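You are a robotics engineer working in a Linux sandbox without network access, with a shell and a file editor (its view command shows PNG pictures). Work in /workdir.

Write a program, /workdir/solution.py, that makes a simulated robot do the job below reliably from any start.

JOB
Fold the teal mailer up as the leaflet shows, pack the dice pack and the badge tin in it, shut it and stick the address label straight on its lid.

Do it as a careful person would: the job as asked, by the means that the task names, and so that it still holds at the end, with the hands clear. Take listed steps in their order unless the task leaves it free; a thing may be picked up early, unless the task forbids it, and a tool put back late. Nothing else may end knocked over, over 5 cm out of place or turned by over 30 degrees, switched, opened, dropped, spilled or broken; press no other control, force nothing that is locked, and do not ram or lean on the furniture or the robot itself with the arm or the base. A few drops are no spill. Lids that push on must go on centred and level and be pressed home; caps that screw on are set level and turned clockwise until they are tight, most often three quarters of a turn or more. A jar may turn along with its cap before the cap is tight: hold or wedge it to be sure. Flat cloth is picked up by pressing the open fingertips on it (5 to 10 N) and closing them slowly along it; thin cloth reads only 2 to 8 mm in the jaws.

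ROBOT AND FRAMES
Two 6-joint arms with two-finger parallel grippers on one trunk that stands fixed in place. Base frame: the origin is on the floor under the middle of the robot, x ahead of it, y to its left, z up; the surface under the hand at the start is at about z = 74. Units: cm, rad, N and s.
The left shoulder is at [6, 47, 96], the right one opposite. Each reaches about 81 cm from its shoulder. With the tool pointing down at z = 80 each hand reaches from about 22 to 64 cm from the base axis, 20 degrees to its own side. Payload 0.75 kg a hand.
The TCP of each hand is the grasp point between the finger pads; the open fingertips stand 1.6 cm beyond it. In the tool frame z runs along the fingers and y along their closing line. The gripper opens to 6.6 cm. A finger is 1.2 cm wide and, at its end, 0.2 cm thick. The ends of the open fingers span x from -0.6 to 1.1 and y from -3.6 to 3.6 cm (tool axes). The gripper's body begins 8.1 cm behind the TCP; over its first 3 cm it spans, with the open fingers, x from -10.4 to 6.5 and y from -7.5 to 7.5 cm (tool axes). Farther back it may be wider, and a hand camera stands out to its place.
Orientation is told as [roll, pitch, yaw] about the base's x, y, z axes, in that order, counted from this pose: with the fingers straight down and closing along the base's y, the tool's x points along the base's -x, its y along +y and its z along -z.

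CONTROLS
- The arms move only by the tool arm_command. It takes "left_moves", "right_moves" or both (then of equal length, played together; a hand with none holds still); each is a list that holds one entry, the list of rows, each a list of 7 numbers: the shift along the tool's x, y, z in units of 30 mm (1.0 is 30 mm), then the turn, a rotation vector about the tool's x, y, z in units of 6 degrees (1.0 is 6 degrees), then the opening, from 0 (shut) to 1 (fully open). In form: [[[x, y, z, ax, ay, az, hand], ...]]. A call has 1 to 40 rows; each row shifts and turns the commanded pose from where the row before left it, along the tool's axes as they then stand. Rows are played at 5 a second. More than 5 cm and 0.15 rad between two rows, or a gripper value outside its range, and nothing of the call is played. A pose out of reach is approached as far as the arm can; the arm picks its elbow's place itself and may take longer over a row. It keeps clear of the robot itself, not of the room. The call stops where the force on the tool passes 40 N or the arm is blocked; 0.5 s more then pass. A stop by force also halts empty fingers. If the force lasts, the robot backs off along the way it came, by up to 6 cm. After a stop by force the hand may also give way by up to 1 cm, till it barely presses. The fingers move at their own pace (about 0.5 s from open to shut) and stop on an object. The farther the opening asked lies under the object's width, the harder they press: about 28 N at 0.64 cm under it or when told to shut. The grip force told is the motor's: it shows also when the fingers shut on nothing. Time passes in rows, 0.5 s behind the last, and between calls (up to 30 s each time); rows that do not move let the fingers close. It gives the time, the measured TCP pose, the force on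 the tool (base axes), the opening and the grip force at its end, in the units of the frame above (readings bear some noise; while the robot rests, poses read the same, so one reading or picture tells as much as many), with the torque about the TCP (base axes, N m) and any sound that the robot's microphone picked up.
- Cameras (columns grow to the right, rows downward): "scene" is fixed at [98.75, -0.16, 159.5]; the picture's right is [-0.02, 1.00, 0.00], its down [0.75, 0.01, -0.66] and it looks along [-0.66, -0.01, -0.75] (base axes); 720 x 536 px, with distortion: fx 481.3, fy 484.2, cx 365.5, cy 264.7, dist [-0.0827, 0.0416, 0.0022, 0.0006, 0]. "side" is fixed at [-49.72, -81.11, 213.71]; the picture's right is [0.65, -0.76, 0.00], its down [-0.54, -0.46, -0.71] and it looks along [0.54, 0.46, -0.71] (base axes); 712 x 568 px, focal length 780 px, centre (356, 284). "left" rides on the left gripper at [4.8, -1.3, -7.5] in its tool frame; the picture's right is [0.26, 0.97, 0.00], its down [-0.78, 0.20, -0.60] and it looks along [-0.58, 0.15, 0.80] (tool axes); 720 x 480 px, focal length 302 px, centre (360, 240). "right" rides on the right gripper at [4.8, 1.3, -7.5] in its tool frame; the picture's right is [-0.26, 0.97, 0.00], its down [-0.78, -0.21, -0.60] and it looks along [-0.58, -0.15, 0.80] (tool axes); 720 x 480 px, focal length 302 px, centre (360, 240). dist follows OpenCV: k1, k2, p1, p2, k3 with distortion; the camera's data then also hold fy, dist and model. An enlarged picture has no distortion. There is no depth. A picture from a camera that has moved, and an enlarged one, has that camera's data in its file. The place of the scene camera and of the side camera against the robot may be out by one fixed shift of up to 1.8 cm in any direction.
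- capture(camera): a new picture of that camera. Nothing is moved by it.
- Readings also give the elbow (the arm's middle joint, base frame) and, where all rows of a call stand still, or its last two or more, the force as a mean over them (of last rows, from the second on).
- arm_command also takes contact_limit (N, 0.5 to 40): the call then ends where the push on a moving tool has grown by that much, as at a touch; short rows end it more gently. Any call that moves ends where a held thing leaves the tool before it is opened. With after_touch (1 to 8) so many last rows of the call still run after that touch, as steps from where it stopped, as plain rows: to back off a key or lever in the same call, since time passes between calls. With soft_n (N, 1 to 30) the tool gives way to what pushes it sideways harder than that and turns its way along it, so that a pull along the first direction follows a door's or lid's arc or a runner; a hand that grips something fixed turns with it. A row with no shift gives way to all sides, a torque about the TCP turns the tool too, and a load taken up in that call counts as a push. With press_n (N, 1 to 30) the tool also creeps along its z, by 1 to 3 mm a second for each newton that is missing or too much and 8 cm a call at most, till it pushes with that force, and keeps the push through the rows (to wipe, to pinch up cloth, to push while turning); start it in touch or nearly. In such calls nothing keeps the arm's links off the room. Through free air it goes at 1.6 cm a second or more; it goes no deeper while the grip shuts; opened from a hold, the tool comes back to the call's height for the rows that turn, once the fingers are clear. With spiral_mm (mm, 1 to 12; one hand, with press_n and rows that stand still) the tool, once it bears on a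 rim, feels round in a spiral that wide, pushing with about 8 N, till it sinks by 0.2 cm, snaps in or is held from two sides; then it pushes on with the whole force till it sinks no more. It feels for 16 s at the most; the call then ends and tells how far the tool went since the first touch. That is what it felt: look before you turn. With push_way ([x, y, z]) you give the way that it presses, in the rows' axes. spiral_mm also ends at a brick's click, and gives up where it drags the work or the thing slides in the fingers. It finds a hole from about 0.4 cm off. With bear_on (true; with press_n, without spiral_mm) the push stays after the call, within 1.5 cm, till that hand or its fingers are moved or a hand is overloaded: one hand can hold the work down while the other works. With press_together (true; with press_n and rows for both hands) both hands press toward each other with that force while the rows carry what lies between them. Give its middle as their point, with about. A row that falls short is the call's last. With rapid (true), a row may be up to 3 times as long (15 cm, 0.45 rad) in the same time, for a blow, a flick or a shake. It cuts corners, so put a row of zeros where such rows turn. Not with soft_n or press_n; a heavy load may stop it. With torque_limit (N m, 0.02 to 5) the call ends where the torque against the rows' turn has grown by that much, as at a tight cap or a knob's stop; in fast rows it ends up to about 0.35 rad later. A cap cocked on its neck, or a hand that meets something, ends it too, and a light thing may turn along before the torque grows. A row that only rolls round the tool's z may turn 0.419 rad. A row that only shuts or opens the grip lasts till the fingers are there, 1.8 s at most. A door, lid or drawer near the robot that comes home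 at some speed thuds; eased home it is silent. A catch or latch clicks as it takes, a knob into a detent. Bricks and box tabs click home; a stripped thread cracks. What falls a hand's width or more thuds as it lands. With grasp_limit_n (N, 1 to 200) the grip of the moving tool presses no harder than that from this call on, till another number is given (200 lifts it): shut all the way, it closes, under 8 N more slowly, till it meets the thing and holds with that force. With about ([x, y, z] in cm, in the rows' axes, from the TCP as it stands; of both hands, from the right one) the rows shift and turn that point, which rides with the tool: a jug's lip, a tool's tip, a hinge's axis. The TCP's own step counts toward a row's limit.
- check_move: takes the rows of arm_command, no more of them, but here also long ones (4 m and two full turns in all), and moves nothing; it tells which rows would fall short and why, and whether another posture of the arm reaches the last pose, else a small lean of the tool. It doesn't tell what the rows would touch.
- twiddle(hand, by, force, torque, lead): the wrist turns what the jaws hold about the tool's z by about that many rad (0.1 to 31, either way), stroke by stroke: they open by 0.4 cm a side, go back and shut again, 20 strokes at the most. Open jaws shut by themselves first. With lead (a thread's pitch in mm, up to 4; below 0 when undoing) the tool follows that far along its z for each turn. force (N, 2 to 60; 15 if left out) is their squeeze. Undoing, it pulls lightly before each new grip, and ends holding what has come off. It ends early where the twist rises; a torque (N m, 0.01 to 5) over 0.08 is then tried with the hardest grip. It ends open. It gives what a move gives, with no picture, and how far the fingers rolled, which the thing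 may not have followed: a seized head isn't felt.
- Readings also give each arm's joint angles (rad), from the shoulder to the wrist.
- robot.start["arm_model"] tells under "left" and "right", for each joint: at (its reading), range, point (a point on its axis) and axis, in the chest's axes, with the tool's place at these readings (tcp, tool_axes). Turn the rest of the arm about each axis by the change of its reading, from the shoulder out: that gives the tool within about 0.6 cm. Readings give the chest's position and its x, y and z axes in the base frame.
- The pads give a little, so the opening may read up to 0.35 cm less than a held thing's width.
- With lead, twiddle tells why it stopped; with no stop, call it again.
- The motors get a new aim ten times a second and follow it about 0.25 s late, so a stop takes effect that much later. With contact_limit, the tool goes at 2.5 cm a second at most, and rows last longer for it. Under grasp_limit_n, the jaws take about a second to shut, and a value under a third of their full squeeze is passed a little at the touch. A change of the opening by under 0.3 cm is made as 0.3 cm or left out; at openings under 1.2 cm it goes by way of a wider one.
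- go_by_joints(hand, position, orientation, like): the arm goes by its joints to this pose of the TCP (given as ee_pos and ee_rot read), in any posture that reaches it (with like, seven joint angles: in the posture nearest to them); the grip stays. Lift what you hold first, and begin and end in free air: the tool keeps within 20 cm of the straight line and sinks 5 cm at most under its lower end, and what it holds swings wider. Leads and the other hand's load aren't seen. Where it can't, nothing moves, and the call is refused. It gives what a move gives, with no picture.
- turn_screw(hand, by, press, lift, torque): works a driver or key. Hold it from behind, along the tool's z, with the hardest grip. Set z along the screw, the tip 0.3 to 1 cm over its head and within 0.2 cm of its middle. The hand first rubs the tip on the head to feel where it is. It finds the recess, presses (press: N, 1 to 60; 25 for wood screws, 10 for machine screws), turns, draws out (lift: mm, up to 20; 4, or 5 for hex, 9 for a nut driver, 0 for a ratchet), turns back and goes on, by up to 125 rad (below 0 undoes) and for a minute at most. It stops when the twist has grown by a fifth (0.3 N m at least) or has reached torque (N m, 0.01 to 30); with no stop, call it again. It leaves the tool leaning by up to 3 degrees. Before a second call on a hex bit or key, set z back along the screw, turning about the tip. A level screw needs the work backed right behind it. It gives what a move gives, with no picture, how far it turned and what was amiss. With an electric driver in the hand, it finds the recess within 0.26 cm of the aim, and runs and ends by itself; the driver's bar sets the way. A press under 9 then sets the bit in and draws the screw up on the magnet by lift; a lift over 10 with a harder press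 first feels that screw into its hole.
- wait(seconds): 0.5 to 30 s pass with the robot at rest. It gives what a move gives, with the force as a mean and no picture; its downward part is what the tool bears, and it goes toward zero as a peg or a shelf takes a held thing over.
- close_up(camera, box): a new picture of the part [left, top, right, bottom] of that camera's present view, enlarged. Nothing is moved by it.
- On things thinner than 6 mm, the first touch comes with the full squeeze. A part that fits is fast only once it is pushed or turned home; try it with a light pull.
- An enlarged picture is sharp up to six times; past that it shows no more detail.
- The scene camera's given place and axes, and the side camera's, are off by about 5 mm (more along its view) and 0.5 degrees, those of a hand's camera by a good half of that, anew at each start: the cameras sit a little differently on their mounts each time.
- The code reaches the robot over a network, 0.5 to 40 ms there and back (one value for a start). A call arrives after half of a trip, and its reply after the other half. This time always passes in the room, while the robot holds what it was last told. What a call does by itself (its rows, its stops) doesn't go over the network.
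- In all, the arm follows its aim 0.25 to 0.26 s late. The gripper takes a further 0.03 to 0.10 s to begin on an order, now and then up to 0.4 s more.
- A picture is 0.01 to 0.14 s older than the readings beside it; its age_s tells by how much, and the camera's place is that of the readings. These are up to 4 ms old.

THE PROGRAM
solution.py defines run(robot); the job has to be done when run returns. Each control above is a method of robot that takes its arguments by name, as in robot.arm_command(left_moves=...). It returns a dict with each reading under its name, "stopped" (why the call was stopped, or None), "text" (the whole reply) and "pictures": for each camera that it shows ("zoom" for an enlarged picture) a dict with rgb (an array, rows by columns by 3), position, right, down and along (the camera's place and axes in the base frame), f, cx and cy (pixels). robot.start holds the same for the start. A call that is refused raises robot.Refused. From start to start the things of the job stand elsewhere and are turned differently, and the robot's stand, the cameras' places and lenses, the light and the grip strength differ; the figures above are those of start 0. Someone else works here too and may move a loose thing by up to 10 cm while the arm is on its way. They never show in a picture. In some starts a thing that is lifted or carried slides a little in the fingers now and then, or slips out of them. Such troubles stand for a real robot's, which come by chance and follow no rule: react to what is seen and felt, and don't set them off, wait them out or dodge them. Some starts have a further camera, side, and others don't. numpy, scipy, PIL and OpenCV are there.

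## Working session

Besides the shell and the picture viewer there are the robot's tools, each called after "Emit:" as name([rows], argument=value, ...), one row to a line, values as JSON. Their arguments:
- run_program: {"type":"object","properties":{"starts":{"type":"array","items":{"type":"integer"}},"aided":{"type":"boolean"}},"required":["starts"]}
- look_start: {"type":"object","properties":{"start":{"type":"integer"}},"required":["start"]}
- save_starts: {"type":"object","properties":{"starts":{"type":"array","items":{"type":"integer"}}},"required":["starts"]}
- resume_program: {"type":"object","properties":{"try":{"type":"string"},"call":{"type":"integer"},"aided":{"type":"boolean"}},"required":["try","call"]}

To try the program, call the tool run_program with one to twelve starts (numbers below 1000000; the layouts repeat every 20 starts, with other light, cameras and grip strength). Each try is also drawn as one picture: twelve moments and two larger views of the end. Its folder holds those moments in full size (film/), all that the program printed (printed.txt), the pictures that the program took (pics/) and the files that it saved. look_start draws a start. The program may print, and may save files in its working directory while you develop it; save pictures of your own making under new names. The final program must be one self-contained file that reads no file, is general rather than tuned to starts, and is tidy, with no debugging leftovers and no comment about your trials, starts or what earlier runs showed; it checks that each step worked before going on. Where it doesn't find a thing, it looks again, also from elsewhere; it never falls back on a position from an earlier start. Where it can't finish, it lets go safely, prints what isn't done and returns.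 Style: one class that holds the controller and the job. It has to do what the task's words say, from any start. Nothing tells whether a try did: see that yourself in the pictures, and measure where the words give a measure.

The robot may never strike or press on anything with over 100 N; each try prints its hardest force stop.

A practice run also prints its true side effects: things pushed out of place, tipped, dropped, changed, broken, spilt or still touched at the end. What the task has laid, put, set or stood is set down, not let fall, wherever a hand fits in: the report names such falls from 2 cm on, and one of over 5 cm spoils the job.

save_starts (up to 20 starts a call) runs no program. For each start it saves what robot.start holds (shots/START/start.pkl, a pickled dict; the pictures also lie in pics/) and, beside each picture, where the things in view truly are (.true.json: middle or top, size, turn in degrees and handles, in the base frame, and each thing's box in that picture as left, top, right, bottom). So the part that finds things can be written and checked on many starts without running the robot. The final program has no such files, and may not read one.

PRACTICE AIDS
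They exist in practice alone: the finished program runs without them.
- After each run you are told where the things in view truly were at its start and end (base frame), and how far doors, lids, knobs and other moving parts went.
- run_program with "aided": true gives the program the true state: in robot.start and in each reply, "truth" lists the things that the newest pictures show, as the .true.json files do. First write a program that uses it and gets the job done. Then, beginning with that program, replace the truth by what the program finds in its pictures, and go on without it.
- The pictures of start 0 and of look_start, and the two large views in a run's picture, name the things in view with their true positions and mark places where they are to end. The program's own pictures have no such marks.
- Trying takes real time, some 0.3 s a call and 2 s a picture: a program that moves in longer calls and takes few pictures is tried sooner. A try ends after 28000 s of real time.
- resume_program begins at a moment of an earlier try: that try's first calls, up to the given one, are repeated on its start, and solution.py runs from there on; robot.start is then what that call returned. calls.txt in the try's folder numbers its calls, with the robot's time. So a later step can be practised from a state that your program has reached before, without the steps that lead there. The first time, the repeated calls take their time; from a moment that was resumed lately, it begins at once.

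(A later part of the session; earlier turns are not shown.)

```bash
cd /workdir; cat dev/lib0.py dev/kin.py dev/lib1.py dev/model.py
```

```text
import copy, base64, json, pickle, numpy as np, cv2
from scipy.spatial.transform import Rotation as Rot
R0=np.diag([-1.,1,-1])
def rv(v): return Rot.from_rotvec(v).as_matrix()
def lg(R): return Rot.from_matrix(R).as_rotvec()
def rpy(a): return Rot.from_euler('xyz',a).as_matrix()@R0
def Rz(d): return rv([0,0,np.radians(d)])
def Ry(d): return rv([0,np.radians(d),0])
def Rx(d): return rv([np.radians(d),0,0])
def unit(v): v=np.array(v,float); return v/np.linalg.norm(v)
def frame(z,x):
    z=unit(z); x=np.array(x,float); x=unit(x-z*(x@z)); return np.stack([x,np.cross(z,x),z],1)
H=('left','right')
LOG=open('log.txt','w')
def log(*a):
    LOG.write(' '.join(str(np.round(x,2).tolist()) if isinstance(x,(np.ndarray,float,list)) else str(x) for x in a)+'\n'); LOG.flush()
class C:
    def __init__(s,robot):
        s.r=robot; s.last=robot.start; s.n=0; s.rec=[]
        s.cmd={h:s.pose(h) for h in H}; s.g={h:min(1,s.last[h+'_width']/6.59) for h in H}
    def pose(s,h): return np.array(s.last[h+'_ee_pos']),rpy(s.last[h+'_ee_rot'])
    def call(s,name,**k):
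        r=getattr(s.r,name)(**k); s.n+=1
        if 'left_ee_pos' in r: s.last=r
        rr={a:b for a,b in r.items() if a!='pictures'}
        rr['cams']={c:{a:b for a,b in p.items() if a!='rgb'} for c,p in r['pictures'].items()}
        s.rec.append(dict(state=copy.deepcopy({k:v for k,v in s.__dict__.items() if k not in('r','rec','last','views')}),n=s.n,name=name,args=k,r=rr,cmd=dict(s.cmd),last={a:b for a,b in s.last.items() if a not in('pictures','truth')}))
        return r
    def save(s): pickle.dump(s.rec,open('rec.pkl','wb'))
    def rows(s,h,poses):
        p,R=s.cmd[h]; out=[]
        for q,Q,g in poses:
            out.append([*map(float,R.T@(q-p)/3),*map(float,np.degrees(lg(R.T@Q))/6),float(g)]); p,R=q,Q
        s.cmd[h]=(p,R); s.g[h]=g
        return out
    def line(s,h,p=None,R=None,g=None,n=None,step=3.,turn=.13):
        p0,R0_=s.cmd[h]; p=p0 if p is None else np.array(p,float); R=R0_ if R is None else R
        g=s.g[h] if g is None else g
        w=lg(R0_.T@R)
        n=n or int(max(1,np.ceil(np.linalg.norm(p-p0)/step),np.ceil(np.linalg.norm(w)/turn)))
        return [(p0+(p-p0)*k/n,R0_@rv(w*k/n),g) for k in range(1,n+1)]
    def play(s,paths,**k):
        n=max(map(len,paths.values()))
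        paths={h:v+[v[-1]]*(n-len(v)) for h,v in paths.items()}
        for i in range(0,n,40):
            r=s.call('arm_command',**{h+'_moves':[s.rows(h,v[i:i+40])] for h,v in paths.items()},**k)
            if 'out of reach' in r['text'] and not r['stopped']: r['stopped']='reach: '+r['text'][:300]
            if r['stopped']: log('STOP',r['stopped']); break
        return r
    def go(s,h,p=None,R=None,g=None,n=None,step=3.,**k): return s.play({h:s.line(h,p,R,g,n,step)},**k)
    def st(s,h,tag=''):
        p,R=s.pose(h); q,Q=s.cmd[h]
        log(s.n,tag,h,'t',s.last['clock'],'p',p,'p-cmd',p-q,'rot',np.degrees(lg(R@Q.T)),'F',s.last[h+'_ft_force'],'w',s.last[h+'_width'])
L1,L2,L3,OFF=np.hypot(30,6),30.,20.,np.arctan2(6,30)
SG={'left':-1,'right':1}
LO=np.array([-3.054,-1.815,.035,-3.054,-1.833,-3.054]); HI=np.array([3.054,1.222,3.107,3.054,2.199,3.054])
T0=np.array([[0,0,1.],[0,1,0],[-1,0,0]])
def rx(a): c,s=np.cos(a),np.sin(a); return np.array([[1,0,0],[0,c,-s],[0,s,c]])
def ry(a): c,s=np.cos(a),np.sin(a); return np.array([[c,0,s],[0,1,0],[-s,0,c]])
def rz(a): c,s=np.cos(a),np.sin(a); return np.array([[c,-s,0],[s,c,0],[0,0,1]])
def chain(h,q):
    s=SG[h]; S=np.array([6,-47.*s,96])
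    A=rz(s*q[0]); B=A@ry(q[1]); E=S+B@[6,0,30]; Cc=B@ry(q[2]-np.pi/2); W=E+Cc@[30,0,0]
    D=Cc@rx(s*q[3]); F=D@ry(q[4]); G=F@rx(s*q[5]); P=W+G@[20,0,0]
    axes=np.array([[0,0,s],A[:,1],A[:,1],s*Cc[:,0],D[:,1],s*F[:,0]]); pts=np.array([S,S,E,W,W,W])
    return P,G@T0,axes,pts
def fk(h,q): return chain(h,q)[:2]
def jac(h,q):
    P,R,a,p=chain(h,q); return np.vstack([np.cross(a,P-p).T,a.T])
def ik(h,p,R,near=None):
    s=SG[h]; w=np.array(p)-L3*R[:,2]-[6,-47.*s,96]; r=np.hypot(w[0],w[1]); d=np.hypot(r,w[2])
    if d>L1+L2-1e-6: return None
    hd=np.arctan2(w[1],w[0]); bend=np.arccos((d*d-L1*L1-L2*L2)/(2*L1*L2))
    q2=np.arctan2(r,w[2])-np.arctan2(L2*np.sin(bend),L1+L2*np.cos(bend))-OFF; q3=bend+OFF
    M=(rz(hd)@ry(q2+q3-np.pi/2)).T@R@T0.T
    b=np.arccos(np.clip(M[0,0],-1,1)); a=np.arctan2(M[1,0],-M[2,0]); c=np.arctan2(M[0,1],M[0,2])
    wr=lambda x:(x+np.pi)%(2*np.pi)-np.pi
    qs=[np.array([s*hd,q2,q3,s*a,b,s*c]),np.array([s*hd,q2,q3,s*wr(a+np.pi),-b,s*wr(c+np.pi)])]
    if near is None: return qs[0]
    return min(qs,key=lambda q:np.abs(q-near).sum())
def q6(r,h): return np.delete(np.array(r[h+'_joint angles']),2)
from scipy.ndimage import map_coordinates
from scipy.optimize import least_squares
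TABLE=74.; TIP=np.array([.31,0,1.6])
def mount(h):
    s=SG[h]; M=np.array([[-.256*s,.9667,0],[-.775,-.205*s,-.597],[-.577,-.153*s,.802]]).T
    return np.array([4.81,1.28*s,-7.53]),Rot.from_matrix(M).as_matrix()
def grav(h,q):
    P,R,a,p=chain(h,q); pts=[((p[1]+p[2])/2,.8,2),((p[2]+p[3])/2,.9,3),(P-R[:,2]*11-R[:,0]*2.5,.9,6)]
    return np.array([sum(m*9.8*np.cross((c-p[i])/100,[0,0,-1])@a[i] for c,m,n in pts if i<n) for i in range(6)])
SEG=[((1.2,-11.28),(9,-11.28)),((9.3,-11.05),(11.3,-10.9)),((11.3,-10.97),(13.87,-9.52)),((13.9,-9.5),(13.9,-6.1)),((13.4,-5.74),(9.6,-5.74)),
((9.6,-5.51),(15.3,-5.51)),((15.5,-5.08),(21.6,-4.8)),((21.57,-4.8),(21.57,-4)),((21.57,-1.7),(21.57,1.7)),((21.57,4),(21.57,4.8)),((21.6,4.8),(15.5,5.08)),((15.3,5.51),(9.6,5.51)),
((9.6,5.74),(13.4,5.74)),((13.9,6.1),(13.9,9.5)),((13.87,9.52),(11.3,10.97)),((11.3,10.9),(9.3,11.05)),((9.32,11.87),(10.32,12.47)),((10.56,12.65),(11.86,14.05)),((11.94,14.17),(13.16,16.03)),((13.14,16),(13.14,19.3)),((13.2,19.3),(8.4,21)),((7.67,21.9),(7.67,25)),((5.6,27),(0,27)),
((8.42,1.75),(8.42,3.95)),((8.91,3.95),(8.91,1.75)),((8.42,-3.95),(8.42,-1.75)),((8.91,-1.75),(8.91,-3.95))]
def outline():
    P=[];N=[]
    for a,b in SEG:
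        a,b=np.array(a),np.array(b); L=np.linalg.norm(b-a); n=np.array([b[1]-a[1],a[0]-b[0]])/L; m=max(2,int(L/.5))
        for t in (np.arange(m)+.5)/m*.9+.05:
            for s in(1,-1): P.append([*((a+(b-a)*t)*[s,1]),.3]); N.append([*(n*[s,1]),0])
    return np.array(P),np.array(N)
def finger_edges():
    xa,xb,y,z,sa,ya,sb,yb,th=-.176,.803,3.338,1.588,.35,.094,.215,.39,.274; P=[];D=[]
    for s in(1,-1):
        m=np.array([1,s,1]); A=np.array([xa,y,z]);B=np.array([xb,y,z]);B2=B+[0,th,0]
        for a,b,ts in((A,B,np.linspace(.2,.8,8)),(A+3*np.array([-sa,ya,-1]),A,np.linspace(0,.9,10)),(B2,B2+2.5*np.array([sb,yb,-1]),np.linspace(.12,1,10))):
            for t in ts: P.append((a+(b-a)*t)*m); D.append(unit(b-a)*m*s)
    return np.array(P),np.array(D)
def pr(X,c,R): d=(X-c)@R; return d[:,:2]/np.maximum(d[:,2:],.5)*302.1+[359.5,239.5]
def scan(I,u,n,rad,block=None):
    s=np.arange(-rad,rad+.01,.5); S=u[:,None]+n[:,None]*s[None,:,None]
    g=lambda I:map_coordinates(I,[S[...,1],S[...,0]],order=1,mode='nearest')
    v=g(I); d=v[:,:-4]-v[:,4:]; sm=s[2:-2]
    if block is not None: d=d*(g(block)[:,2:-2]<.1)
    k=(d*(1-.3*np.abs(sm)/rad)).argmax(1); w=np.clip(d,0,None)*(np.abs(sm[None]-sm[k][:,None])<=2)
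    e=u+n*((w*sm).sum(1)/(w.sum(1)+1e-6))[:,None]
    return e,d.max(1)*((e>3)&(e<np.array(I.shape[::-1])-4)).all(1)
def normals(u,u2):
    t=u2-u; n=np.stack([-t[:,1],t[:,0]],1); return n/(np.linalg.norm(n,axis=1)[:,None]+1e-9)
class D(C):
    def __init__(s,robot):
        C.__init__(s,robot)
        s.cal={h:np.zeros(15) for h in H}; s.views=[]
        for h in H: s.cal[h][[0,3,4]]=np.radians([1,-3.5,1])
        s.q={h:q6(s.last,h) for h in H}; s.dir={h:np.zeros(6) for h in H}; s.bias={h:np.zeros(6) for h in H}
        s.box=np.zeros(3)
    def fing(s,t,R,g,side): return np.array(t,float)-R[:,1]*side*(g*3.3+.1)
    def keep(s): s.save()
    def joints(s,h):
        q=q6(s.last,h); r=ik(h,*s.pose(h),q)
        return r if r is not None and np.abs(r-q).max()<.004 else q
    def true(s,h,q=None,cal=None):
        cal=s.cal[h] if cal is None else cal; p,R=fk(h,(s.joints(h) if q is None else q)+cal[:6]); return p+cal[6:9],R
    def lens(s,h,cal): c,M=mount(h); return c+cal[9:12],rv(cal[12:15])@M
    def eye(s,h,q,cal): p,R=s.true(h,q,cal); c,M=s.lens(h,cal); return p+R@c,R@M
    def B(s,box=None): box=s.box if box is None else box; return np.array([box[0],box[1],TABLE]),rz(box[2])
    def tip(s,h):
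        p,R=s.true(h); o,B=s.B(); return B.T@(p+R@TIP-o),B.T@R
    def aim(s,h):
        p,R=s.true(h,s.q[h]); o,B=s.B(); return B.T@(p+R@TIP-o),B.T@R
    def look(s,h):
        im=s.call('capture',camera=h)['pictures'][h]['rgb'].astype(np.float32)
        t=(im[...,1]+im[...,2])/2-im[...,0]; br=im.max(2)
        dark=cv2.dilate(cv2.morphologyEx(((br<110)&(t<15)).astype(np.uint8),cv2.MORPH_OPEN,np.ones((9,9))),np.ones((7,7))).astype(np.float32)
        v=dict(h=h,q=s.joints(h),t=np.clip(t,10,60),br=br,dark=dark,w=s.last[h+'_width']); s.views.append(v); return v
    def edges(s,v,c,R,rad):
        P,N=outline(); o,B=s.B(); X=P@B.T+o; u=pr(X,c,R); n=normals(u,pr(X+np.cross([0,0,1],N@B.T)*.05,c,R))
        n*=np.sign(((pr(X+N@B.T*.05,c,R)-u)*n).sum(1))[:,None]
        e,w=scan(v['t'],u,n,rad,v['dark']); ok=(w>15)&((X-c)@R[:,2]>3); return P[ok],e[ok],n[ok]
    def calibrate(s,views):
        o,B=s.B(); FP,FD=finger_edges(); obs=[]
        for v in views:
            c,R=s.eye(v['h'],v['q'],s.cal[v['h']])
            for rad in(45,45,30,20,12,8,5,3):
                P,e,n=s.edges(v,c,R,rad); X=P@B.T+o
                x=least_squares(lambda x:np.r_[((pr(X,c+x[:3],rv(x[3:])@R)-e)*n).sum(1),x[:3]*.3,x[3:]*3],np.zeros(6),loss='cauchy',f_scale=max(.5,rad/5)).x
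                c,R=c+x[:3],rv(x[3:])@R
            obs.append(s.edges(v,c,R,3))
        sig=np.r_[np.radians([1.5,.7,.7,3,1.2,2]),.5,.5,.5,.25,.25,.25,.006,.006,.006]; mean=np.zeros(15); mean[[0,3,4]]=np.radians([1,-3.5,1])
        for rad in(16,8,3):
            fo=[]
            for v in views:
                c,M=s.lens(v['h'],s.cal[v['h']]); u=pr(FP,c,M); n=normals(u,pr(FP+FD*.01,c,M)); e,w=scan(v['br'],u,n,rad); fo.append((e,n*(w>20)[:,None]))
            def res(x):
                cal={'left':x[:15],'right':x[15:30]}; o,B=s.B(x[30:]); r=[]
                for v,(P,e,n),(fe,fn) in zip(views,obs,fo):
                    k=cal[v['h']]; r.append(((pr(P@B.T+o,*s.eye(v['h'],v['q'],k))-e)*n).sum(1)); r.append(((pr(FP,*s.lens(v['h'],k))-fe)*fn).sum(1))
                r=np.concatenate(r); f=max(1,rad/3); r=np.sign(r)*f*np.sqrt(np.log1p((r/f)**2))
                return np.r_[r*.3,(x[:15]-mean)/sig,(x[15:30]-mean)/sig]
            sol=least_squares(res,np.r_[s.cal['left'],s.cal['right'],s.box],x_scale=np.r_[sig,sig,1,1,.02],max_nfev=25); x=sol.x
            s.cal={'left':x[:15],'right':x[15:30]}; s.box=x[30:]
        log('cal med px',float(np.median(abs(sol.fun))/.3),'n',[len(o[0]) for o in obs],'box',s.box[:2],np.degrees(s.box[2]))
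        for h in H: k=s.cal[h]; log(h,np.degrees(k[:6]),k[6:12],np.degrees(k[12:]))
    def solve(s,h,t,R,near):
        o,B=s.B(); R=B@R; q=ik(h,o+B@t-R@TIP-s.cal[h][6:9],R)
        if q is None: raise ValueError(f'out of reach {h} {t}')
        q=q-s.cal[h][:6]
        if ((q<LO+.02)|(q>HI-.02)).any(): raise ValueError(f'joint limit {h} {t} {np.round(q,2)}')
        return q
    def drive(s,h,qs,gs):
        out=[]
        for q,g in zip(qs,gs):
            s.dir[h]=np.clip(s.dir[h]+(q-s.q[h])/.002,-1,1); s.q[h]=q; G=grav(h,q)
            sag=G*[0,.0028,.0016,.013,0,0]; dead=np.abs(G)*[0,.00145,.0017,0,0,0]+[.0023,.0025,.001,.0033,.0033,.002]
            out.append((*fk(h,q-sag+dead*s.dir[h]-s.bias[h]),g))
        return out
    def trace(s,h,keys,step=2.5):
        t0,R0_=s.aim(h); g0=s.g[h]; q=s.q[h]; qs=[];gs=[]
        for key in keys:
            t=t0 if key[0] is None else np.array(key[0],float); R=R0_ if len(key)<2 or key[1] is None else key[1]; g=g0 if len(key)<3 or key[2] is None else key[2]
            w=lg(R0_.T@R); n=int(max(1,np.ceil(np.linalg.norm(t-t0)/step),np.ceil(np.linalg.norm(w)/.1),key[3] if len(key)>3 else 1))
            for k in range(1,n+1): q=s.solve(h,t0+(t-t0)*k/n,R0_@rv(w*k/n),q); qs.append(q); gs.append(g0+(g-g0)*k/n)
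            t0,R0_,g0=t,R,g
        return qs,gs
    def mv(s,step=2.5,opt={},**keys):
        return s.play({h:s.drive(h,*s.trace(h,k,step)) for h,k in keys.items()},**opt)
    def swing(s,**goal):
        P={}
        for h,(t,R,g) in goal.items():
            q0=s.q[h]; q=s.solve(h,np.array(t,float),R,q0); n=int(max(1,np.ceil(np.abs(q-q0).max()/.05)))
            P[h]=s.drive(h,[q0+(q-q0)*k/n for k in range(1,n+1)],[g]*n)
        return s.play(P)
    def settle(s,*hs,n=2):
        for i in range(n):
            e={h:s.joints(h)-s.q[h] for h in hs}
            if all(np.linalg.norm(s.tip(h)[0]-s.aim(h)[0])<.08 for h in hs): return
            for h in hs: s.bias[h]=s.bias[h]+np.clip(e[h],-.02,.02)
            s.play({h:s.drive(h,[s.q[h]]*2,[s.g[h]]*2) for h in hs})
    def jump(s,h,p,R):
        s.call('go_by_joints',hand=h,position=list(map(float,p)),orientation=list(map(float,Rot.from_matrix(R@R0).as_euler('xyz'))))
        s.cmd[h]=(np.array(p,float),R); s.q[h]=s.joints(h)
    def force(s,h):
        q=s.joints(h); qc=ik(h,*s.cmd[h],q)
        if qc is None: return np.zeros(3)
        G=grav(h,q); e=q-qc-G*[0,.0028,.0016,.013,0,0]; dead=np.abs(G)*[0,.00145,.0017,0,0,0]+[.0023,.0025,.001,.0033,.0033,.002]
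        kp=np.array([43,265,227,10,37,10.]); w=1/(kp*(dead+.002)); J=jac(h,q)[:3]/100
        return s.B()[1].T@np.linalg.lstsq(J.T*w[:,None],kp*(e+dead*s.dir[h])*w,rcond=None)[0]
    def sb(s,h,tag=''):
        t,R=s.tip(h); a,A=s.aim(h); log(s.n,tag,h[0],'tip',t,'err',t-a,'F',np.round(s.force(h),1),'w',s.last[h+'_width'])
    def tr(s,tag='',cams=('scene',)):
        T={}
        for cam in cams:
            for t in s.call('capture',camera=cam).get('truth',[]): T[t['name']]=t
        m=T.get('teal mailer',{})
        log(s.n,'TRUTH',tag,'t',s.last['clock'],m.get('centre'),m.get('yaw'),m.get('tilt'),{k[12:]:t['now'] for k,t in T.items() if abs(t.get('now',0))>.5})
        return T
def tool(lean,az,roll=0):
    """z leans by lean deg from straight down toward azimuth az (box frame); roll 0: tool x = -Y"""
    a=np.radians(az); return rv(np.radians(lean)*np.array([np.sin(a),-np.cos(a),0]))@Rz(roll+90)@R0
def begin(robot):
    if STATE:
        c=D(robot); c.__dict__.update(pickle.loads(base64.b64decode(STATE))); return c
    c=D(robot); T={t['name']:t for t in robot.start['truth']}; m=T['teal mailer']; c.box=np.array([*m['centre'][:2],np.radians(m['yaw'])])
    for h in H: c.jump(h,[33,-24.*SG[h],98],R0)
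    V=[]
    for t,lean,az,roll in [((13,4,17),15,150,0),((12,-2,9),10,180,60),((13,8,10),10,120,-60),((15,4,13),35,100,10),((12,8,13),30,230,90)]:
        c.swing(**{h:((t[0]*SG[h],*t[1:]),tool(lean,az if h=='right' else 180-az,roll*SG[h]),1.) for h in H})
        for h in H: c.sb(h); V.append(c.look(h))
    c.calibrate(V); c.call('wait',seconds=.5); log('CALIBRATED',c.n)
    return c
def mirror(half): return half+[(-x,y) for x,y in half[::-1]]
def make_panels():
    P={'base':(None,0,0,mirror([(9.33,-5.4),(9.33,5.4)])),
       'front':('base',(0,-5.4),(-1,0,0),mirror([(1.0,-11.28),(9,-11.28),(9,-5.4)])+[(-.9,-10.8),(-.5,-10.4),(.5,-10.4),(.9,-10.8)]),
       'back':('base',(0,5.4),(1,0,0),mirror([(9,5.4),(9,11.29)])),
       'lid':('back',(0,11.29),(1,0,0),mirror([(8.22,11.29),(8.22,21.73)])),
       'tuck':('lid',(0,21.73),(1,0,0),mirror([(7.67,21.73),(7.67,25),(7.4,26),(6.67,26.73),(5.67,27)]))}
    for s,n in((-1,'L'),(1,'R')):
        f=lambda pts:[(s*x,y) for x,y in pts][::s]
        ear=[(9,5.74),(13.45,5.74),(13.9,6.1),(13.9,9.5),(11.3,10.95),(9,11.05)]
        P['fear'+n]=('front',(9*s,0),(0,-s,0),f([(x,-y) for x,y in ear[::-1]]))
        P['bear'+n]=('back',(9*s,0),(0,-s,0),f(ear))
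        P['outer'+n]=('base',(9.33*s,0),(0,-s,0),f([(9.33,-5.51),(15.23,-5.51),(15.23,5.51),(9.33,5.51)]))
        P['top'+n]=('outer'+n,(15.23*s,0),(0,-s,0),f([(15.23,-5.08),(15.92,-5.08),(15.92,5.08),(15.23,5.08)]))
        side=[(21.57,1.9),(21.92,2),(21.92,3.75),(21.57,3.85),(21.57,4.8),(15.92,5.06)]
        P['inner'+n]=('top'+n,(15.92*s,0),(0,-s,0),f([(x,-y) for x,y in side[::-1]]+side))
        P['wing'+n]=('lid',(8.22*s,0),(0,-s,0),f([(8.22,11.4),(9.32,11.87),(10.44,12.56),(11.9,14.11),(13.14,16.02),(13.14,19.3),(8.22,21.06)]))
    return P
PANELS=make_panels()
def frames(a):
    F={}
    for n,(par,pt,ax,poly) in PANELS.items():
        if par is None: F[n]=(np.eye(3),np.zeros(3)); continue
        R,t=F[par]; Q=rv(np.array(ax)*np.radians(a.get(n,0))); p=np.array([*pt,.15]); F[n]=(R@Q,t+R@(p-Q@p))
    return F
def place(a,n,x,y,z=.15): R,t=frames(a)[n]; return t+R@[x,y,z]
```

```bash
cd /workdir; cat dev/e7.py dev/e9.py dev/e10.py dev/e12.py dev/geom.py dev/off.py dev/dry.py dev/b.py dev/m dev/l; cat runs/031_start14/calls.txt | tail -40; ls runs/031_start14
```

```text
Z=np.array([0,0,1.])
def hand(s): return 'right' if s>0 else 'left'
def inw(s,lean,roll=0): return tool(lean,180 if s>0 else 0,roll)
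def unflip(c):
    for h in H:
        if c.q[h][4]<0:
            c.mv(**{h:[K(c.want(h)+[0,0,8])]})
            q=ik(h,[33,-24.*SG[h],98],R0); c.call('go_by_joints',hand=h,position=[33,-24.*SG[h],98],orientation=[0,0,0],like=list(map(float,np.insert(q,2,0))))
            c.cmd[h]=(np.array([33,-24.*SG[h],98]),R0); c.q[h]=c.joints(h); log('unflip',c.q[h])
def drag(c,goal,X=17.5,Y=0,lean=30):
    c.mv(**{hand(s):[K((s*(X+2),Y,8),inw(s,lean),0,side=0),K((s*X,Y,1.5)),K((s*X,Y,.35),n=2),K(F=(0,0,-5))] for s in(-1,1)})
    P={s:c.pt(hand(s))*[1,1,0]+Z*.35 for s in(-1,1)}
    o,B=c.B(); d=B.T@np.r_[np.array(goal[:2])-c.box[:2],0]; a=goal[2]-c.box[2]; n=int(max(2,np.linalg.norm(d)/.8,abs(a)/.06))
    c.mv(**{hand(s):[K(d*u+rz(a*u)@P[s],rz(a*u)@inw(s,lean)) for u in np.arange(1,n+1)/n] for s in(-1,1)})
    c.box=np.array(goal,float)
    for h in H: c.F[h]=np.array([0,0,-5.])
    for i in range(4):
        e={s:(P[s]-c.pt(hand(s)))*[1,1,0] for s in(-1,1)}; log('drag err',e[-1],e[1])
        if max(np.linalg.norm(v) for v in e.values())<.4: break
        c.mv(**{hand(s):[K(F=c.F[hand(s)]+1.5*e[s],n=2)] for s in(-1,1)})
    c.mv(**{hand(s):[K(F=(0,0,-5),n=2),K(F=0),K(P[s]+Z*1.2,n=2),K(P[s]+[s*3,0,7])] for s in(-1,1)})
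    c.tr('dragged',sync=True)
def hold(c,s,p,lean=35,F=15,R=None,up=7):
    h=hand(s); R=inw(s,lean) if R is None else R; c.mv(**{h:[K((*p,up),R,0,side=0),K((*p,1.3)),K((*p,.32),n=3),K(F=(0,0,-F))]})
def unhold(c,s,up=7):
    h=hand(s); p=c.want(h); c.mv(**{h:[K(F=(0,0,-4),n=2),K(F=0),K(p+Z,n=2),K(p+Z*up)]})
def pry(c,h,hinge,d,L,top=40,lean=18,N=4,g=.7,R=None,up=4,D=8,rows=4):
    """hinge point, d = horizontal unit vector from edge toward hinge; ends holding the edge up"""
    hinge=np.array(hinge,float); d=np.array(d,float); az=np.degrees(np.arctan2(d[1],d[0]))
    R=tool(lean,az,az if abs(az)<100 else az-180) if R is None else R; e=hinge-d*L
    arc=lambda a:K(hinge-d*(L+.1)*np.cos(a)+Z*(L+.1)*np.sin(a),F=N*(d*np.cos(a)-Z*np.sin(a)))
    c.mv(**{h:[K(e-d*1+Z*up,R,g,side=low(R)),K(e-d*.8+Z*.6),K(e-d*.5,n=2,F=-2*Z),K(e-d*.1,F=d*N-2*Z,n=2),K(F=d*N-D*Z,n=2)]})
    c.mv(**{h:[K(F=d*N-Z,n=2)]+[arc(a) for a in np.radians(np.linspace(0,top,rows+1)[1:])]+[K(n=1),K(e-d*.5+Z*L*np.sin(np.radians(top)),F=0),K(e-d*1.5+Z*up)]},step=5)
def mark(c,t): log('MARK',t,c.n)
def wingpose(th,ph,yaw=12,p=(-11.6,18.2)):
    Q,o=frames({'back':th,'wingL':ph})['wingL']; z=np.array([np.cos(np.radians(yaw)),-np.sin(np.radians(yaw)),0])
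    return o+Q@[*p,.15],Q@frame(z,[0,1,0])
def back_wall(c):
    h='left'
    hold(c,1,(4,16),F=18)
    pry(c,h,(-8.22,17.6,0),(1,0,0),4.92,top=42); c.tr('pried')
    p=c.want(h); c.mv(left=[K(p+[-1,0,.3],F=0),K(p+[-3,0,3])]); c.tr('let go',sync=True)
    R=wingpose(0,40)[1]; sd=low(R); d=unit(R[:,2]*[1,1,0]); p=np.array([-11.6,18.2,0])
    c.sw(left=K(p-d*3.5+Z*6,R,.4,side=sd))
    c.mv(left=[K(p-d*3.3+Z*1),K(p-d*3+Z*.1,n=2,F=-Z),K(p+Z*.15,n=6),K(n=1)]); c.sb(h,'under'); c.tr('under',('scene','left'))
    t,R=wingpose(0,40)
    c.mv(left=[K(p+Z*1,F=0),K(t+[0,0,-.2],n=3)]); c.mv(left=[K(t,g=0,n=5),K(n=3)]); c.side[h]=0; c.sb(h,'pinch'); c.tr('pinch')
    unhold(c,1); hold(c,1,(15.3,0),40,18); mark(c,'pinched')
    def go(a,b,n):
        c.mv(left=[K(*wingpose(th,np.interp(th,[0,60],[40,5]))) for th in np.linspace(a,b,n+1)[1:]]); c.sb(h,b); c.tr(b)
    go(0,50,10); go(50,100,10); go(100,140,8); c.call('wait',seconds=6); go(140,86,10)
    t,R=wingpose(86,5); c.mv(left=[K(g=.4,n=4),K(t-R[:,2]*5)]); c.tr('released',('scene','side'),sync=True)
    c.mv(left=[K(t-R[:,2]*8+Z*3)]); unhold(c,1); c.tr('end',sync=True); mark(c,'back done')
def run(robot):
    c=start(robot)
    try: c.tr('start',sync=True); back_wall(c)
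    finally: c.keep()
def flap(name,a,p,yaw,up):
    Q,o=frames(a)[name]; z=np.array([np.cos(np.radians(yaw)),np.sin(np.radians(yaw)),0])
    return o+Q@[*p,.15],Q@frame(z,[0,up,0])
def scoop(c,t,R,deep=1.5):
    """slide lower finger under a raised flap and pinch at t"""
    h='left'; d=unit(R[:,2]*[1,1,0]); p=c.edge+d*deep
    c.sw(left=K(p-d*3.5+Z*6,R,.4,side=low(R)))
    c.mv(left=[K(p-d*3.3+Z*1),K(p-d*3+Z*.45,n=2),K(p+Z*.45,n=5)]); c.sb(h,'under')
    c.mv(left=[K(p+Z*1,F=0),K(t+[0,0,-.2],n=3)]); c.mv(left=[K(t,g=0,n=5),K(n=3)]); c.side[h]=0; c.sb(h,'pinch'); c.tr('pinch')
def front_wall(c):
    h='left'; X=6
    hold(c,1,(3,-3),F=16,R=inw(1,40,110)); c.busy=['front','fearL','fearR']
    pry(c,h,(-9,-8,0),(1,0,0),4.9,top=45,N=3,R=tool(18,0,0),rows=5); c.tr('pried',('scene','left'),sync=True)
    ear=lambda th:flap('fearL',{'front':th,'fearL':np.interp(th,[0,50],[40,30])},(-12.3,-8.6),6,1)
    c.edge=np.array([-13.9,-8.7,0]); scoop(c,*ear(0))
    for a,b in((0,25),(25,45)): c.mv(left=[K(*ear(th)) for th in np.linspace(a,b,6)[1:]]); c.sb(h,b); c.tr(b,('scene','left'))
    c.mv(left=[K(*ear(th)) for th in(40,30)]); t,R=ear(30); c.mv(left=[K(g=.4,n=4),K(t-R[:,2]*5)]); c.tr('released',('scene','left'),sync=True); mark(c,'front set')
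    R=tool(30,45,30); P=lambda a,r=5:np.array([X,-5.4-r*np.cos(np.radians(a)),r*np.sin(np.radians(a))])
    unhold(c,1,3); c.mv(right=[K((8,-3,3))]); hold(c,1,(12,1),F=16,up=4,R=tool(40,200,100))
    c.sw(left=K((-8,-13,9),tool(15,60,30),0,side=0))
    c.mv(left=[K(P(0,7.5)+Z*6,R),K(P(0,7.2)+Z*.7),K(P(8,5.3))]+[K(P(a)) for a in range(15,71,8)]); c.sb(h); c.tr('ploughed',('scene','left'))
    for a in(90,110,130,150):
        c.mv(left=[K(P(a-10)),K(P(a))]); c.sb(h,a); log(qe(c,h)); c.tr(a)
    c.call('wait',seconds=5); c.tr('over')
    c.mv(left=[K(P(a)) for a in range(143,70,-12)]+[K(P(60,7))]); unhold(c,1); c.call('wait',seconds=8); c.tr('front',('scene','side'),sync=True); mark(c,'front done')
def run(robot):
    c=start(robot)
    try:
        c.ang={'back':72,'wingL':18}; front_wall(c)
    finally: c.keep()
def track(c,h,n=3,tol=.3,gain=1.2):
    for i in range(n):
        e=c.want(h)-c.pt(h)
        if np.linalg.norm(e)<tol: break
        c.mv(**{h:[K(F=c.F[h]+gain*e*[1,1,2],n=2)]})
def front_over(c):
    h='left'; X=6; R=tool(30,45,30); c.busy=['front','fearL','fearR']
    P=lambda a,r=4.9:np.array([X,-5.4-r*np.cos(np.radians(a)),r*np.sin(np.radians(a))]); N=lambda a:np.array([0,np.sin(np.radians(a)),np.cos(np.radians(a))])
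    unhold(c,1,3); c.mv(right=[K((8,-3,3))]); hold(c,1,(12,1),F=16,up=4,R=tool(40,200,100))
    c.sw(left=K((-8,-13,9),tool(15,60,30),0,side=0))
    c.mv(left=[K(P(0,7.5)+Z*6,R),K(P(0,7.2)+Z*.7),K(P(8,5.3))]+[K(P(a),F=N(a)*np.interp(a,[15,45],[.5,2.2])) for a in range(15,96,8)]); c.sb(h); c.tr('ploughed')
    for a in(115,135,150):
        c.mv(left=[K(P(b),F=N(b)*2.5) for b in(a-13,a-6,a)]); c.sb(h,a); c.tr(a)
    c.call('wait',seconds=5); c.tr('over')
    c.mv(left=[K(P(a),F=0) for a in range(143,70,-12)]+[K(P(60,7)),K(P(60,7)+[-8,0,3])]); c.tr('front',sync=True); mark(c,'front done')
def ear(c,s,end,top=150):
    h=hand(s); name=('fear' if end<0 else 'bear')+'LR'[s>0]; wall='front' if end<0 else 'back'; c.busy=[name]
    def at(e,off=.5,r=3.6):
        Q,o=frames({**c.ang,name:e})[name]; return o+Q@[s*(9+r),end*8.3,-off],Q[:,2]
    R=side(s,*((55,0,15) if end<0 else (57,22,5)))
    c.mv(**{h:[K(at(0,2,7)[0]+Z*2,R,0,side=0),K(at(0,1.8)[0])]+[K(at(e)[0],F=at(e)[1]*np.interp(e,[0,25],[0,.8])) for e in np.linspace(0,top,13)]}); c.sb(h,name); c.tr(name,('scene',h))
    c.call('wait',seconds=4)
    c.mv(**{h:[K(at(e)[0],F=0) for e in np.linspace(top,75,5)[1:]]+[K(at(75,6)[0]+Z*2)]}); c.ang[name]=88
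def side(s,lean,az,roll): return tool(lean,az,roll) if s<0 else tool(lean,180-az,-roll)
def run(robot):
    c=start(robot)
    try:
        c.ang={'back':72,'wingL':18}; front_over(c); c.ang['front']=85
        c.mv(left=[K((-14,-12,7),tool(25,60,30))]); c.sw(left=K((-17,-9,7),side(-1,55,0,15),0))
        ear(c,-1,-1); c.mv(left=[K((-18,3,5))]); ear(c,-1,1); unhold(c,1,3); c.mv(right=[K((19,0,5))]); hold(c,-1,(-15,0),F=16,up=4,R=side(-1,45,-10,0))
        c.sw(right=K((19,-6,7),side(1,55,0,15),0))
        ear(c,1,-1); c.mv(right=[K((18,3,5))]); ear(c,1,1); unhold(c,-1); c.tr('ears',('scene','left','right'),sync=True); mark(c,'ears')
    finally: c.keep()
from scipy.spatial import cKDTree
def _box(x,y,z,d=.6):
    g=np.stack(np.meshgrid(*[np.linspace(a,b,max(2,int(abs(b-a)/d)+1)) for a,b in(x,y,z)],indexing='ij'),-1); m=np.ones(g.shape[:3],bool); m[1:-1,1:-1,1:-1]=0; return g[m]
def hand_pts(h,g):
    P={}
    for s in(1,-1):
        F=[]
        for d in np.arange(0,9.7,.4):
            e=min(d,6.7); F.append(_box((-.18-.33*e,.8+.22*e),(g*3.3+.06*e,g*3.3+.25+.3*e),(1.6-d,1.6-d),.5)*[1,s,1])
        F=np.vstack(F); P['tip%+d'%s]=F[F[:,2]>.5]; P['fing%+d'%s]=F[F[:,2]<=.5]
    P['rail']=_box((-1.8,1.8),(-7.5,7.5),(-10.8,-8.1)); P['body']=_box((-3,3),(-3,3),(-23,-10.8),1)
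    P['cam']=_box((2,6.5),(1.28*SG[h]-1.5,1.28*SG[h]+1.5),(-10.5,-7.4)); P['big']=np.vstack([_box((-10.4,-6),(-2.3,2.3),(-13,-8.1)),_box((-6,-2),(-2,2),(-14,-11))])
    return P
def poly_dist(P,poly):
    A=np.array(poly,float); B=np.roll(A,-1,0); E=B-A; Q=P[:,None,:2]-A; t=np.clip((Q*E).sum(2)/(E*E).sum(1),0,1); d=np.linalg.norm(Q-t[...,None]*E,axis=2).min(1)
    y=P[:,1:2]; ins=(((A[:,1]>y)!=(B[:,1]>y))&(P[:,:1]<A[:,0]+(y-A[:,1])*E[:,0]/(E[:,1]+1e-12))).sum(1)%2==1
    return np.hypot(np.where(ins,0,d),P[:,2]-.15)-.15
def clear(hands,a,box=(31,0,-np.pi/2),lim=1.):
    """hands: h->(centre tip,R,g) in box frame; returns list of close pairs"""
    out={}; W={}; F=frames(a); B=rz(box[2])
    for h,(t,R,g) in hands.items():
        W[h]={k:(v-TIP)@R.T+t for k,v in hand_pts(h,g).items()}
        for k,P in W[h].items():
            if not k.startswith('tip'):
                out[h[0],k,'table']=P[:,2].min()
                for n,(Q,o) in F.items(): out[h[0],k,n]=poly_dist((P-o)@Q,PANELS[n][3]).min()
            X=P@B.T+[box[0],box[1],TABLE]
            out[h[0],k,'platform']=np.hypot(np.maximum(X[:,0]-18,0),np.maximum(X[:,2]-83.3,0)).min()
            out[h[0],k,'leaflet']=(62+.25*(X[:,2]-74)-X[:,0]).min()
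    if len(W)==2:
        for k,P in W['left'].items():
            T=cKDTree(P)
            for j,Q in W['right'].items(): out['l',k,'r'+j]=T.query(Q)[0].min()-.3
    return {k:round(float(v),1) for k,v in out.items() if v<lim}
import os; os.chdir('/tmp'); STATE=''
for f in('lib0','kin','lib1','lib2','model','geom','e7'): exec(open(f'/workdir/dev/{f}.py').read())
def reach(h,t,R,box=(31,0,-np.pi/2),near=None):
    B=rz(box[2]); q=ik(h,np.array([box[0],box[1],TABLE])+B@(np.array(t)-R@TIP),B@R,near)
    return None if q is None else np.round(q,2).tolist()+([] if ((q>LO)&(q<HI)).all() else ['LIMIT'])
def sweep(gen,box=(31,0,-np.pi/2),lim=1.):
    best={}; near={}
    for tag,hands,a in gen:
        for k,v in clear(hands,a,box,lim).items():
            if k not in best or v<best[k][0]: best[k]=(v,tag)
        for h,(t,R,g) in hands.items():
            q=reach(h,t,R,box,near[h][-1] if h in near else None)
            if q is None: print('UNREACH',h,tag)
            else: near.setdefault(h,[]).append(np.array(q[:6]))
    print('  ',{'/'.join(k):v for k,v in best.items()})
    for h,Q in near.items(): Q=np.array(Q); print('  ',h,Q.min(0).tolist(),Q.max(0).tolist())
def cloud(a,skip=()):
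    out=[]
    for n,(Q,o) in frames(a).items():
        if n in skip: continue
        A=np.array(PANELS[n][3]); G=np.stack(np.meshgrid(np.arange(A[:,0].min(),A[:,0].max()+.3,.5),np.arange(A[:,1].min(),A[:,1].max()+.3,.5),[.15]),-1).reshape(-1,3)
        out.append(G[poly_dist(G,PANELS[n][3])<.1]@Q.T+o)
    return np.vstack(out)
_HP={}
def hpts(h,t,R,g,far=2.5,sub=3):
    k=(h,round(g,2),far,sub)
    if k not in _HP: P=np.vstack(list(hand_pts(h,g).values())); P=P[P[:,2]<1.6-far][::sub]; _HP[k]=P-TIP
    return _HP[k]@R.T+t
def score(h,poses,trees,box,cap=2.):
    """poses: list of (t,R,g); trees: matching list of KD trees"""
    m=9; jm=9; q5=9; B=rz(box[2])
    for (t,R,g) in poses:
        q=ik(h,np.array([box[0],box[1],TABLE])+B@(np.array(t)-R@TIP),B@R)
        if q is None: return -9,-9,-9,-9
        jm=min(jm,(q-LO).min(),(HI-q).min(),q[2]-.5); q5=min(q5,q[4])
    if jm<.12 or q5<.3: return -5,0,jm,q5
    for (t,R,g),T in zip(poses,trees):
        P=hpts(h,t,R,g); X=P@B.T+[box[0],box[1],TABLE]; w=np.clip((np.linalg.norm(P-t,axis=1)-g*3.3)/7,.3,1)
        d=np.minimum.reduce([T.query(P,distance_upper_bound=4)[0]-.2,P[:,2],np.hypot(np.maximum(X[:,0]-18,0),np.maximum(X[:,2]-83.3,0)),62+.25*(X[:,2]-74)-X[:,0]])
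        m=min(m,(d/w).min())
        if m<0: break
    return min(m,cap)+min(q5,.9)+min(jm,.3),m,jm,q5
def best(h,tips,obst,box=(40.5,0,-np.pi/2),g=0,leans=(15,25,35,45,55),azs=range(-180,180,15),rolls=range(-180,180,15),top=6,cap=2.):
    trees=[cKDTree(o) for o in obst]; trees=trees*len(tips) if len(trees)==1 else trees; out=[]
    for l in leans:
        for az in azs:
            for r in rolls:
                R=tool(l,az,r); out.append((*score(h,[(np.array(t,float),R,g) for t in tips],trees,box,cap),l,az,r))
    out.sort(reverse=True); print(h,[f'({l},{az},{r}) clr{m:.1f} jm{jm:.2f} q5={q5:.2f}' for s,m,jm,q5,l,az,r in out[:top]]); return out[0][4:]
# dry run of solution.py (built with a STATE): checks joint limits and clearance against c.ang
import os,sys,traceback
src=open('/workdir/solution.py').read(); os.chdir('/tmp'); exec(src); exec(open('/workdir/dev/geom.py').read())
LIM=float(sys.argv[1]) if len(sys.argv)>1 else .6
class Fake:
    start={h+k:v for h in H for k,v in(('_ee_pos',[30,0,100]),('_ee_rot',[0,0,0]),('_width',6.),('_joint angles',[0]*7))}
def _call(s,name,**k): s.n+=1; return dict(stopped=None,text='',pictures={},truth=[])
_drive=E.drive
def drive(s,h,qs,gs,*a):
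    s.dry[h]=list(zip(qs,gs)); return _drive(s,h,qs,gs,*a)
def play(s,paths,**k):
    n=max(len(v) for v in s.dry.values()); best={}; o,B=s.B(); s.n+=(n+39)//40
    line=[f.lineno for f in traceback.extract_stack() if f.name not in('play','mv','sw','swing','hold','unhold','pry')][-1]
    for i in list(range(0,n,2))+[n-1]:
        hands={}
        for h in H:
            q,g=s.dry[h][min(i,len(s.dry[h])-1)] if h in s.dry else (s.q[h],s.g[h]); p,R=s.true(h,q); hands[h]=(B.T@(p+R@TIP-o),B.T@R,g)
        for k_,v in clear(hands,getattr(s,'ang',{}),s.box,LIM).items():
            if k_[2] in getattr(s,'busy',()) or (k_[1].startswith('fing') and v>.15): continue
            k_=f'{k_[0]}.{k_[1][:4]}/{k_[2]}'
            if k_ not in best or v<best[k_][0]: best[k_]=(v,i)
    lim=[f'{h[0]}q{j}={q[j]:.2f}' for h in s.dry for j in range(6) for q in [max((q for q,g in s.dry[h]),key=lambda q:max(LO[j]-q[j],q[j]-HI[j]))] if min(q[j]-LO[j],HI[j]-q[j])<.2]
    lim+=[f'{h[0]}sing={m:.2f}' for h in s.dry for m in[min(abs(q[4]) for q,g in s.dry[h])] if m<.3]+[f'{h[0]}elbow={m:.2f}' for h in s.dry for m in[min(q[2] for q,g in s.dry[h])] if m<.6]
    lim+=[f'{h[0]}jump={m:.2f}' for h in s.dry if len(s.dry[h])>1 for m in[np.abs(np.diff([q for q,g in s.dry[h]],axis=0)).max()] if m>.35]
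    if best or lim: print(s.n,src.split('\n')[line-1].strip()[:50],'|',n,' '.join(f'{k}={v}@{i}' for k,(v,i) in best.items()),*lim)
    for h,v in s.dry.items(): s.g[h]=v[-1][1]
    s.dry={}; return dict(stopped=None)
E.dry={}; C.call=_call; E.drive=drive; E.play=play; E.tr=lambda s,*a,**k:{}; E.sb=lambda s,*a,**k:None; E.pt=E.want; E.keep=lambda s:None; DRY=True
D.joints=lambda s,h:s.q[h]
run(Fake())
import sys,pickle,base64,glob
e=sys.argv[1]; st=''
if len(sys.argv)>2:
    rec=pickle.load(open(glob.glob(f'/workdir/runs/{sys.argv[2]}*')[0]+'/rec.pkl','rb')); r=[x for x in rec if x['n']==int(sys.argv[3])][0]
    st=base64.b64encode(pickle.dumps(r['state'])).decode()
open('/workdir/solution.py','w').write(''.join(open(f'/workdir/dev/{f}.py').read() for f in('lib0','kin','lib1',*e.split(',')))+f'\nSTATE={st!r}\n')
#!/usr/bin/env python3
import sys,glob,cv2,numpy as np,os
# usage: m run cols scale [crop=x0,y0,x1,y1] names...
d=sorted(glob.glob('/workdir/runs/*'))[-1] if sys.argv[1]=='.' else glob.glob(f'/workdir/runs/{sys.argv[1]}*')[0]
cols=int(sys.argv[2]); w=int(sys.argv[3]); args=sys.argv[4:]; crop=None
if args[0].startswith('crop='): crop=list(map(int,args.pop(0)[5:].split(',')))
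a=[]
for n in args:
    for f in sorted(glob.glob(f'{d}/{n}*.png' if '/' in n else f'{d}/pics/{n}*.png')):
        im=cv2.imread(f)
        if crop: im=im[crop[1]:crop[3],crop[0]:crop[2]]
        hh=a[0].shape[0] if a else int(w*im.shape[0]/im.shape[1])
        im=cv2.resize(im,(w,hh),interpolation=cv2.INTER_AREA if w<im.shape[1] else cv2.INTER_CUBIC); cv2.putText(im,os.path.basename(f)[:-4],(3,14),0,.5,(0,0,255),1); a.append(im)
while len(a)%cols: a.append(a[0]*0)
cv2.imwrite('/workdir/v/a.png',np.vstack([np.hstack(a[i:i+cols]) for i in range(0,len(a),cols)]))
#!/bin/bash
d=$(ls -d /workdir/runs/* | tail -1); echo $d; sed 's/,//g; s/-0\.0\b/0/g' $d/log.txt | cut -c1-260; grep -A30 Traceback $d/printed.txt | tail -8
84 159.4 s capture
85 160.6 s arm_command
86 162.8 s arm_command
87 162.8 s capture
88 162.9 s capture
89 164.7 s arm_command
90 165.6 s arm_command
91 168.6 s arm_command
92 175.8 s arm_command
93 180.6 s arm_command
94 180.7 s capture
95 181.8 s arm_command
96 181.9 s capture
97 183.1 s arm_command
98 183.1 s capture
99 184.2 s arm_command
100 184.3 s capture
101 189.9 s wait
102 189.9 s capture
103 192.9 s arm_command
104 192.9 s capture
105 194.5 s arm_command
106 203.3 s arm_command
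107 207.8 s arm_command
108 211.9 s arm_command
109 211.9 s capture
110 212.0 s capture
111 216.6 s wait
112 218.5 s arm_command
113 219.7 s arm_command
114 224.3 s arm_command
115 224.3 s capture
116 224.4 s capture
117 228.9 s wait
118 230.9 s arm_command
119 232.6 s arm_command
120 233.8 s arm_command
121 237.0 s arm_command
122 242.6 s arm_command
123 243.7 s arm_command
calls.txt
film
film.png
log.txt
pics
printed.txt
rec.pkl
solution.py
```

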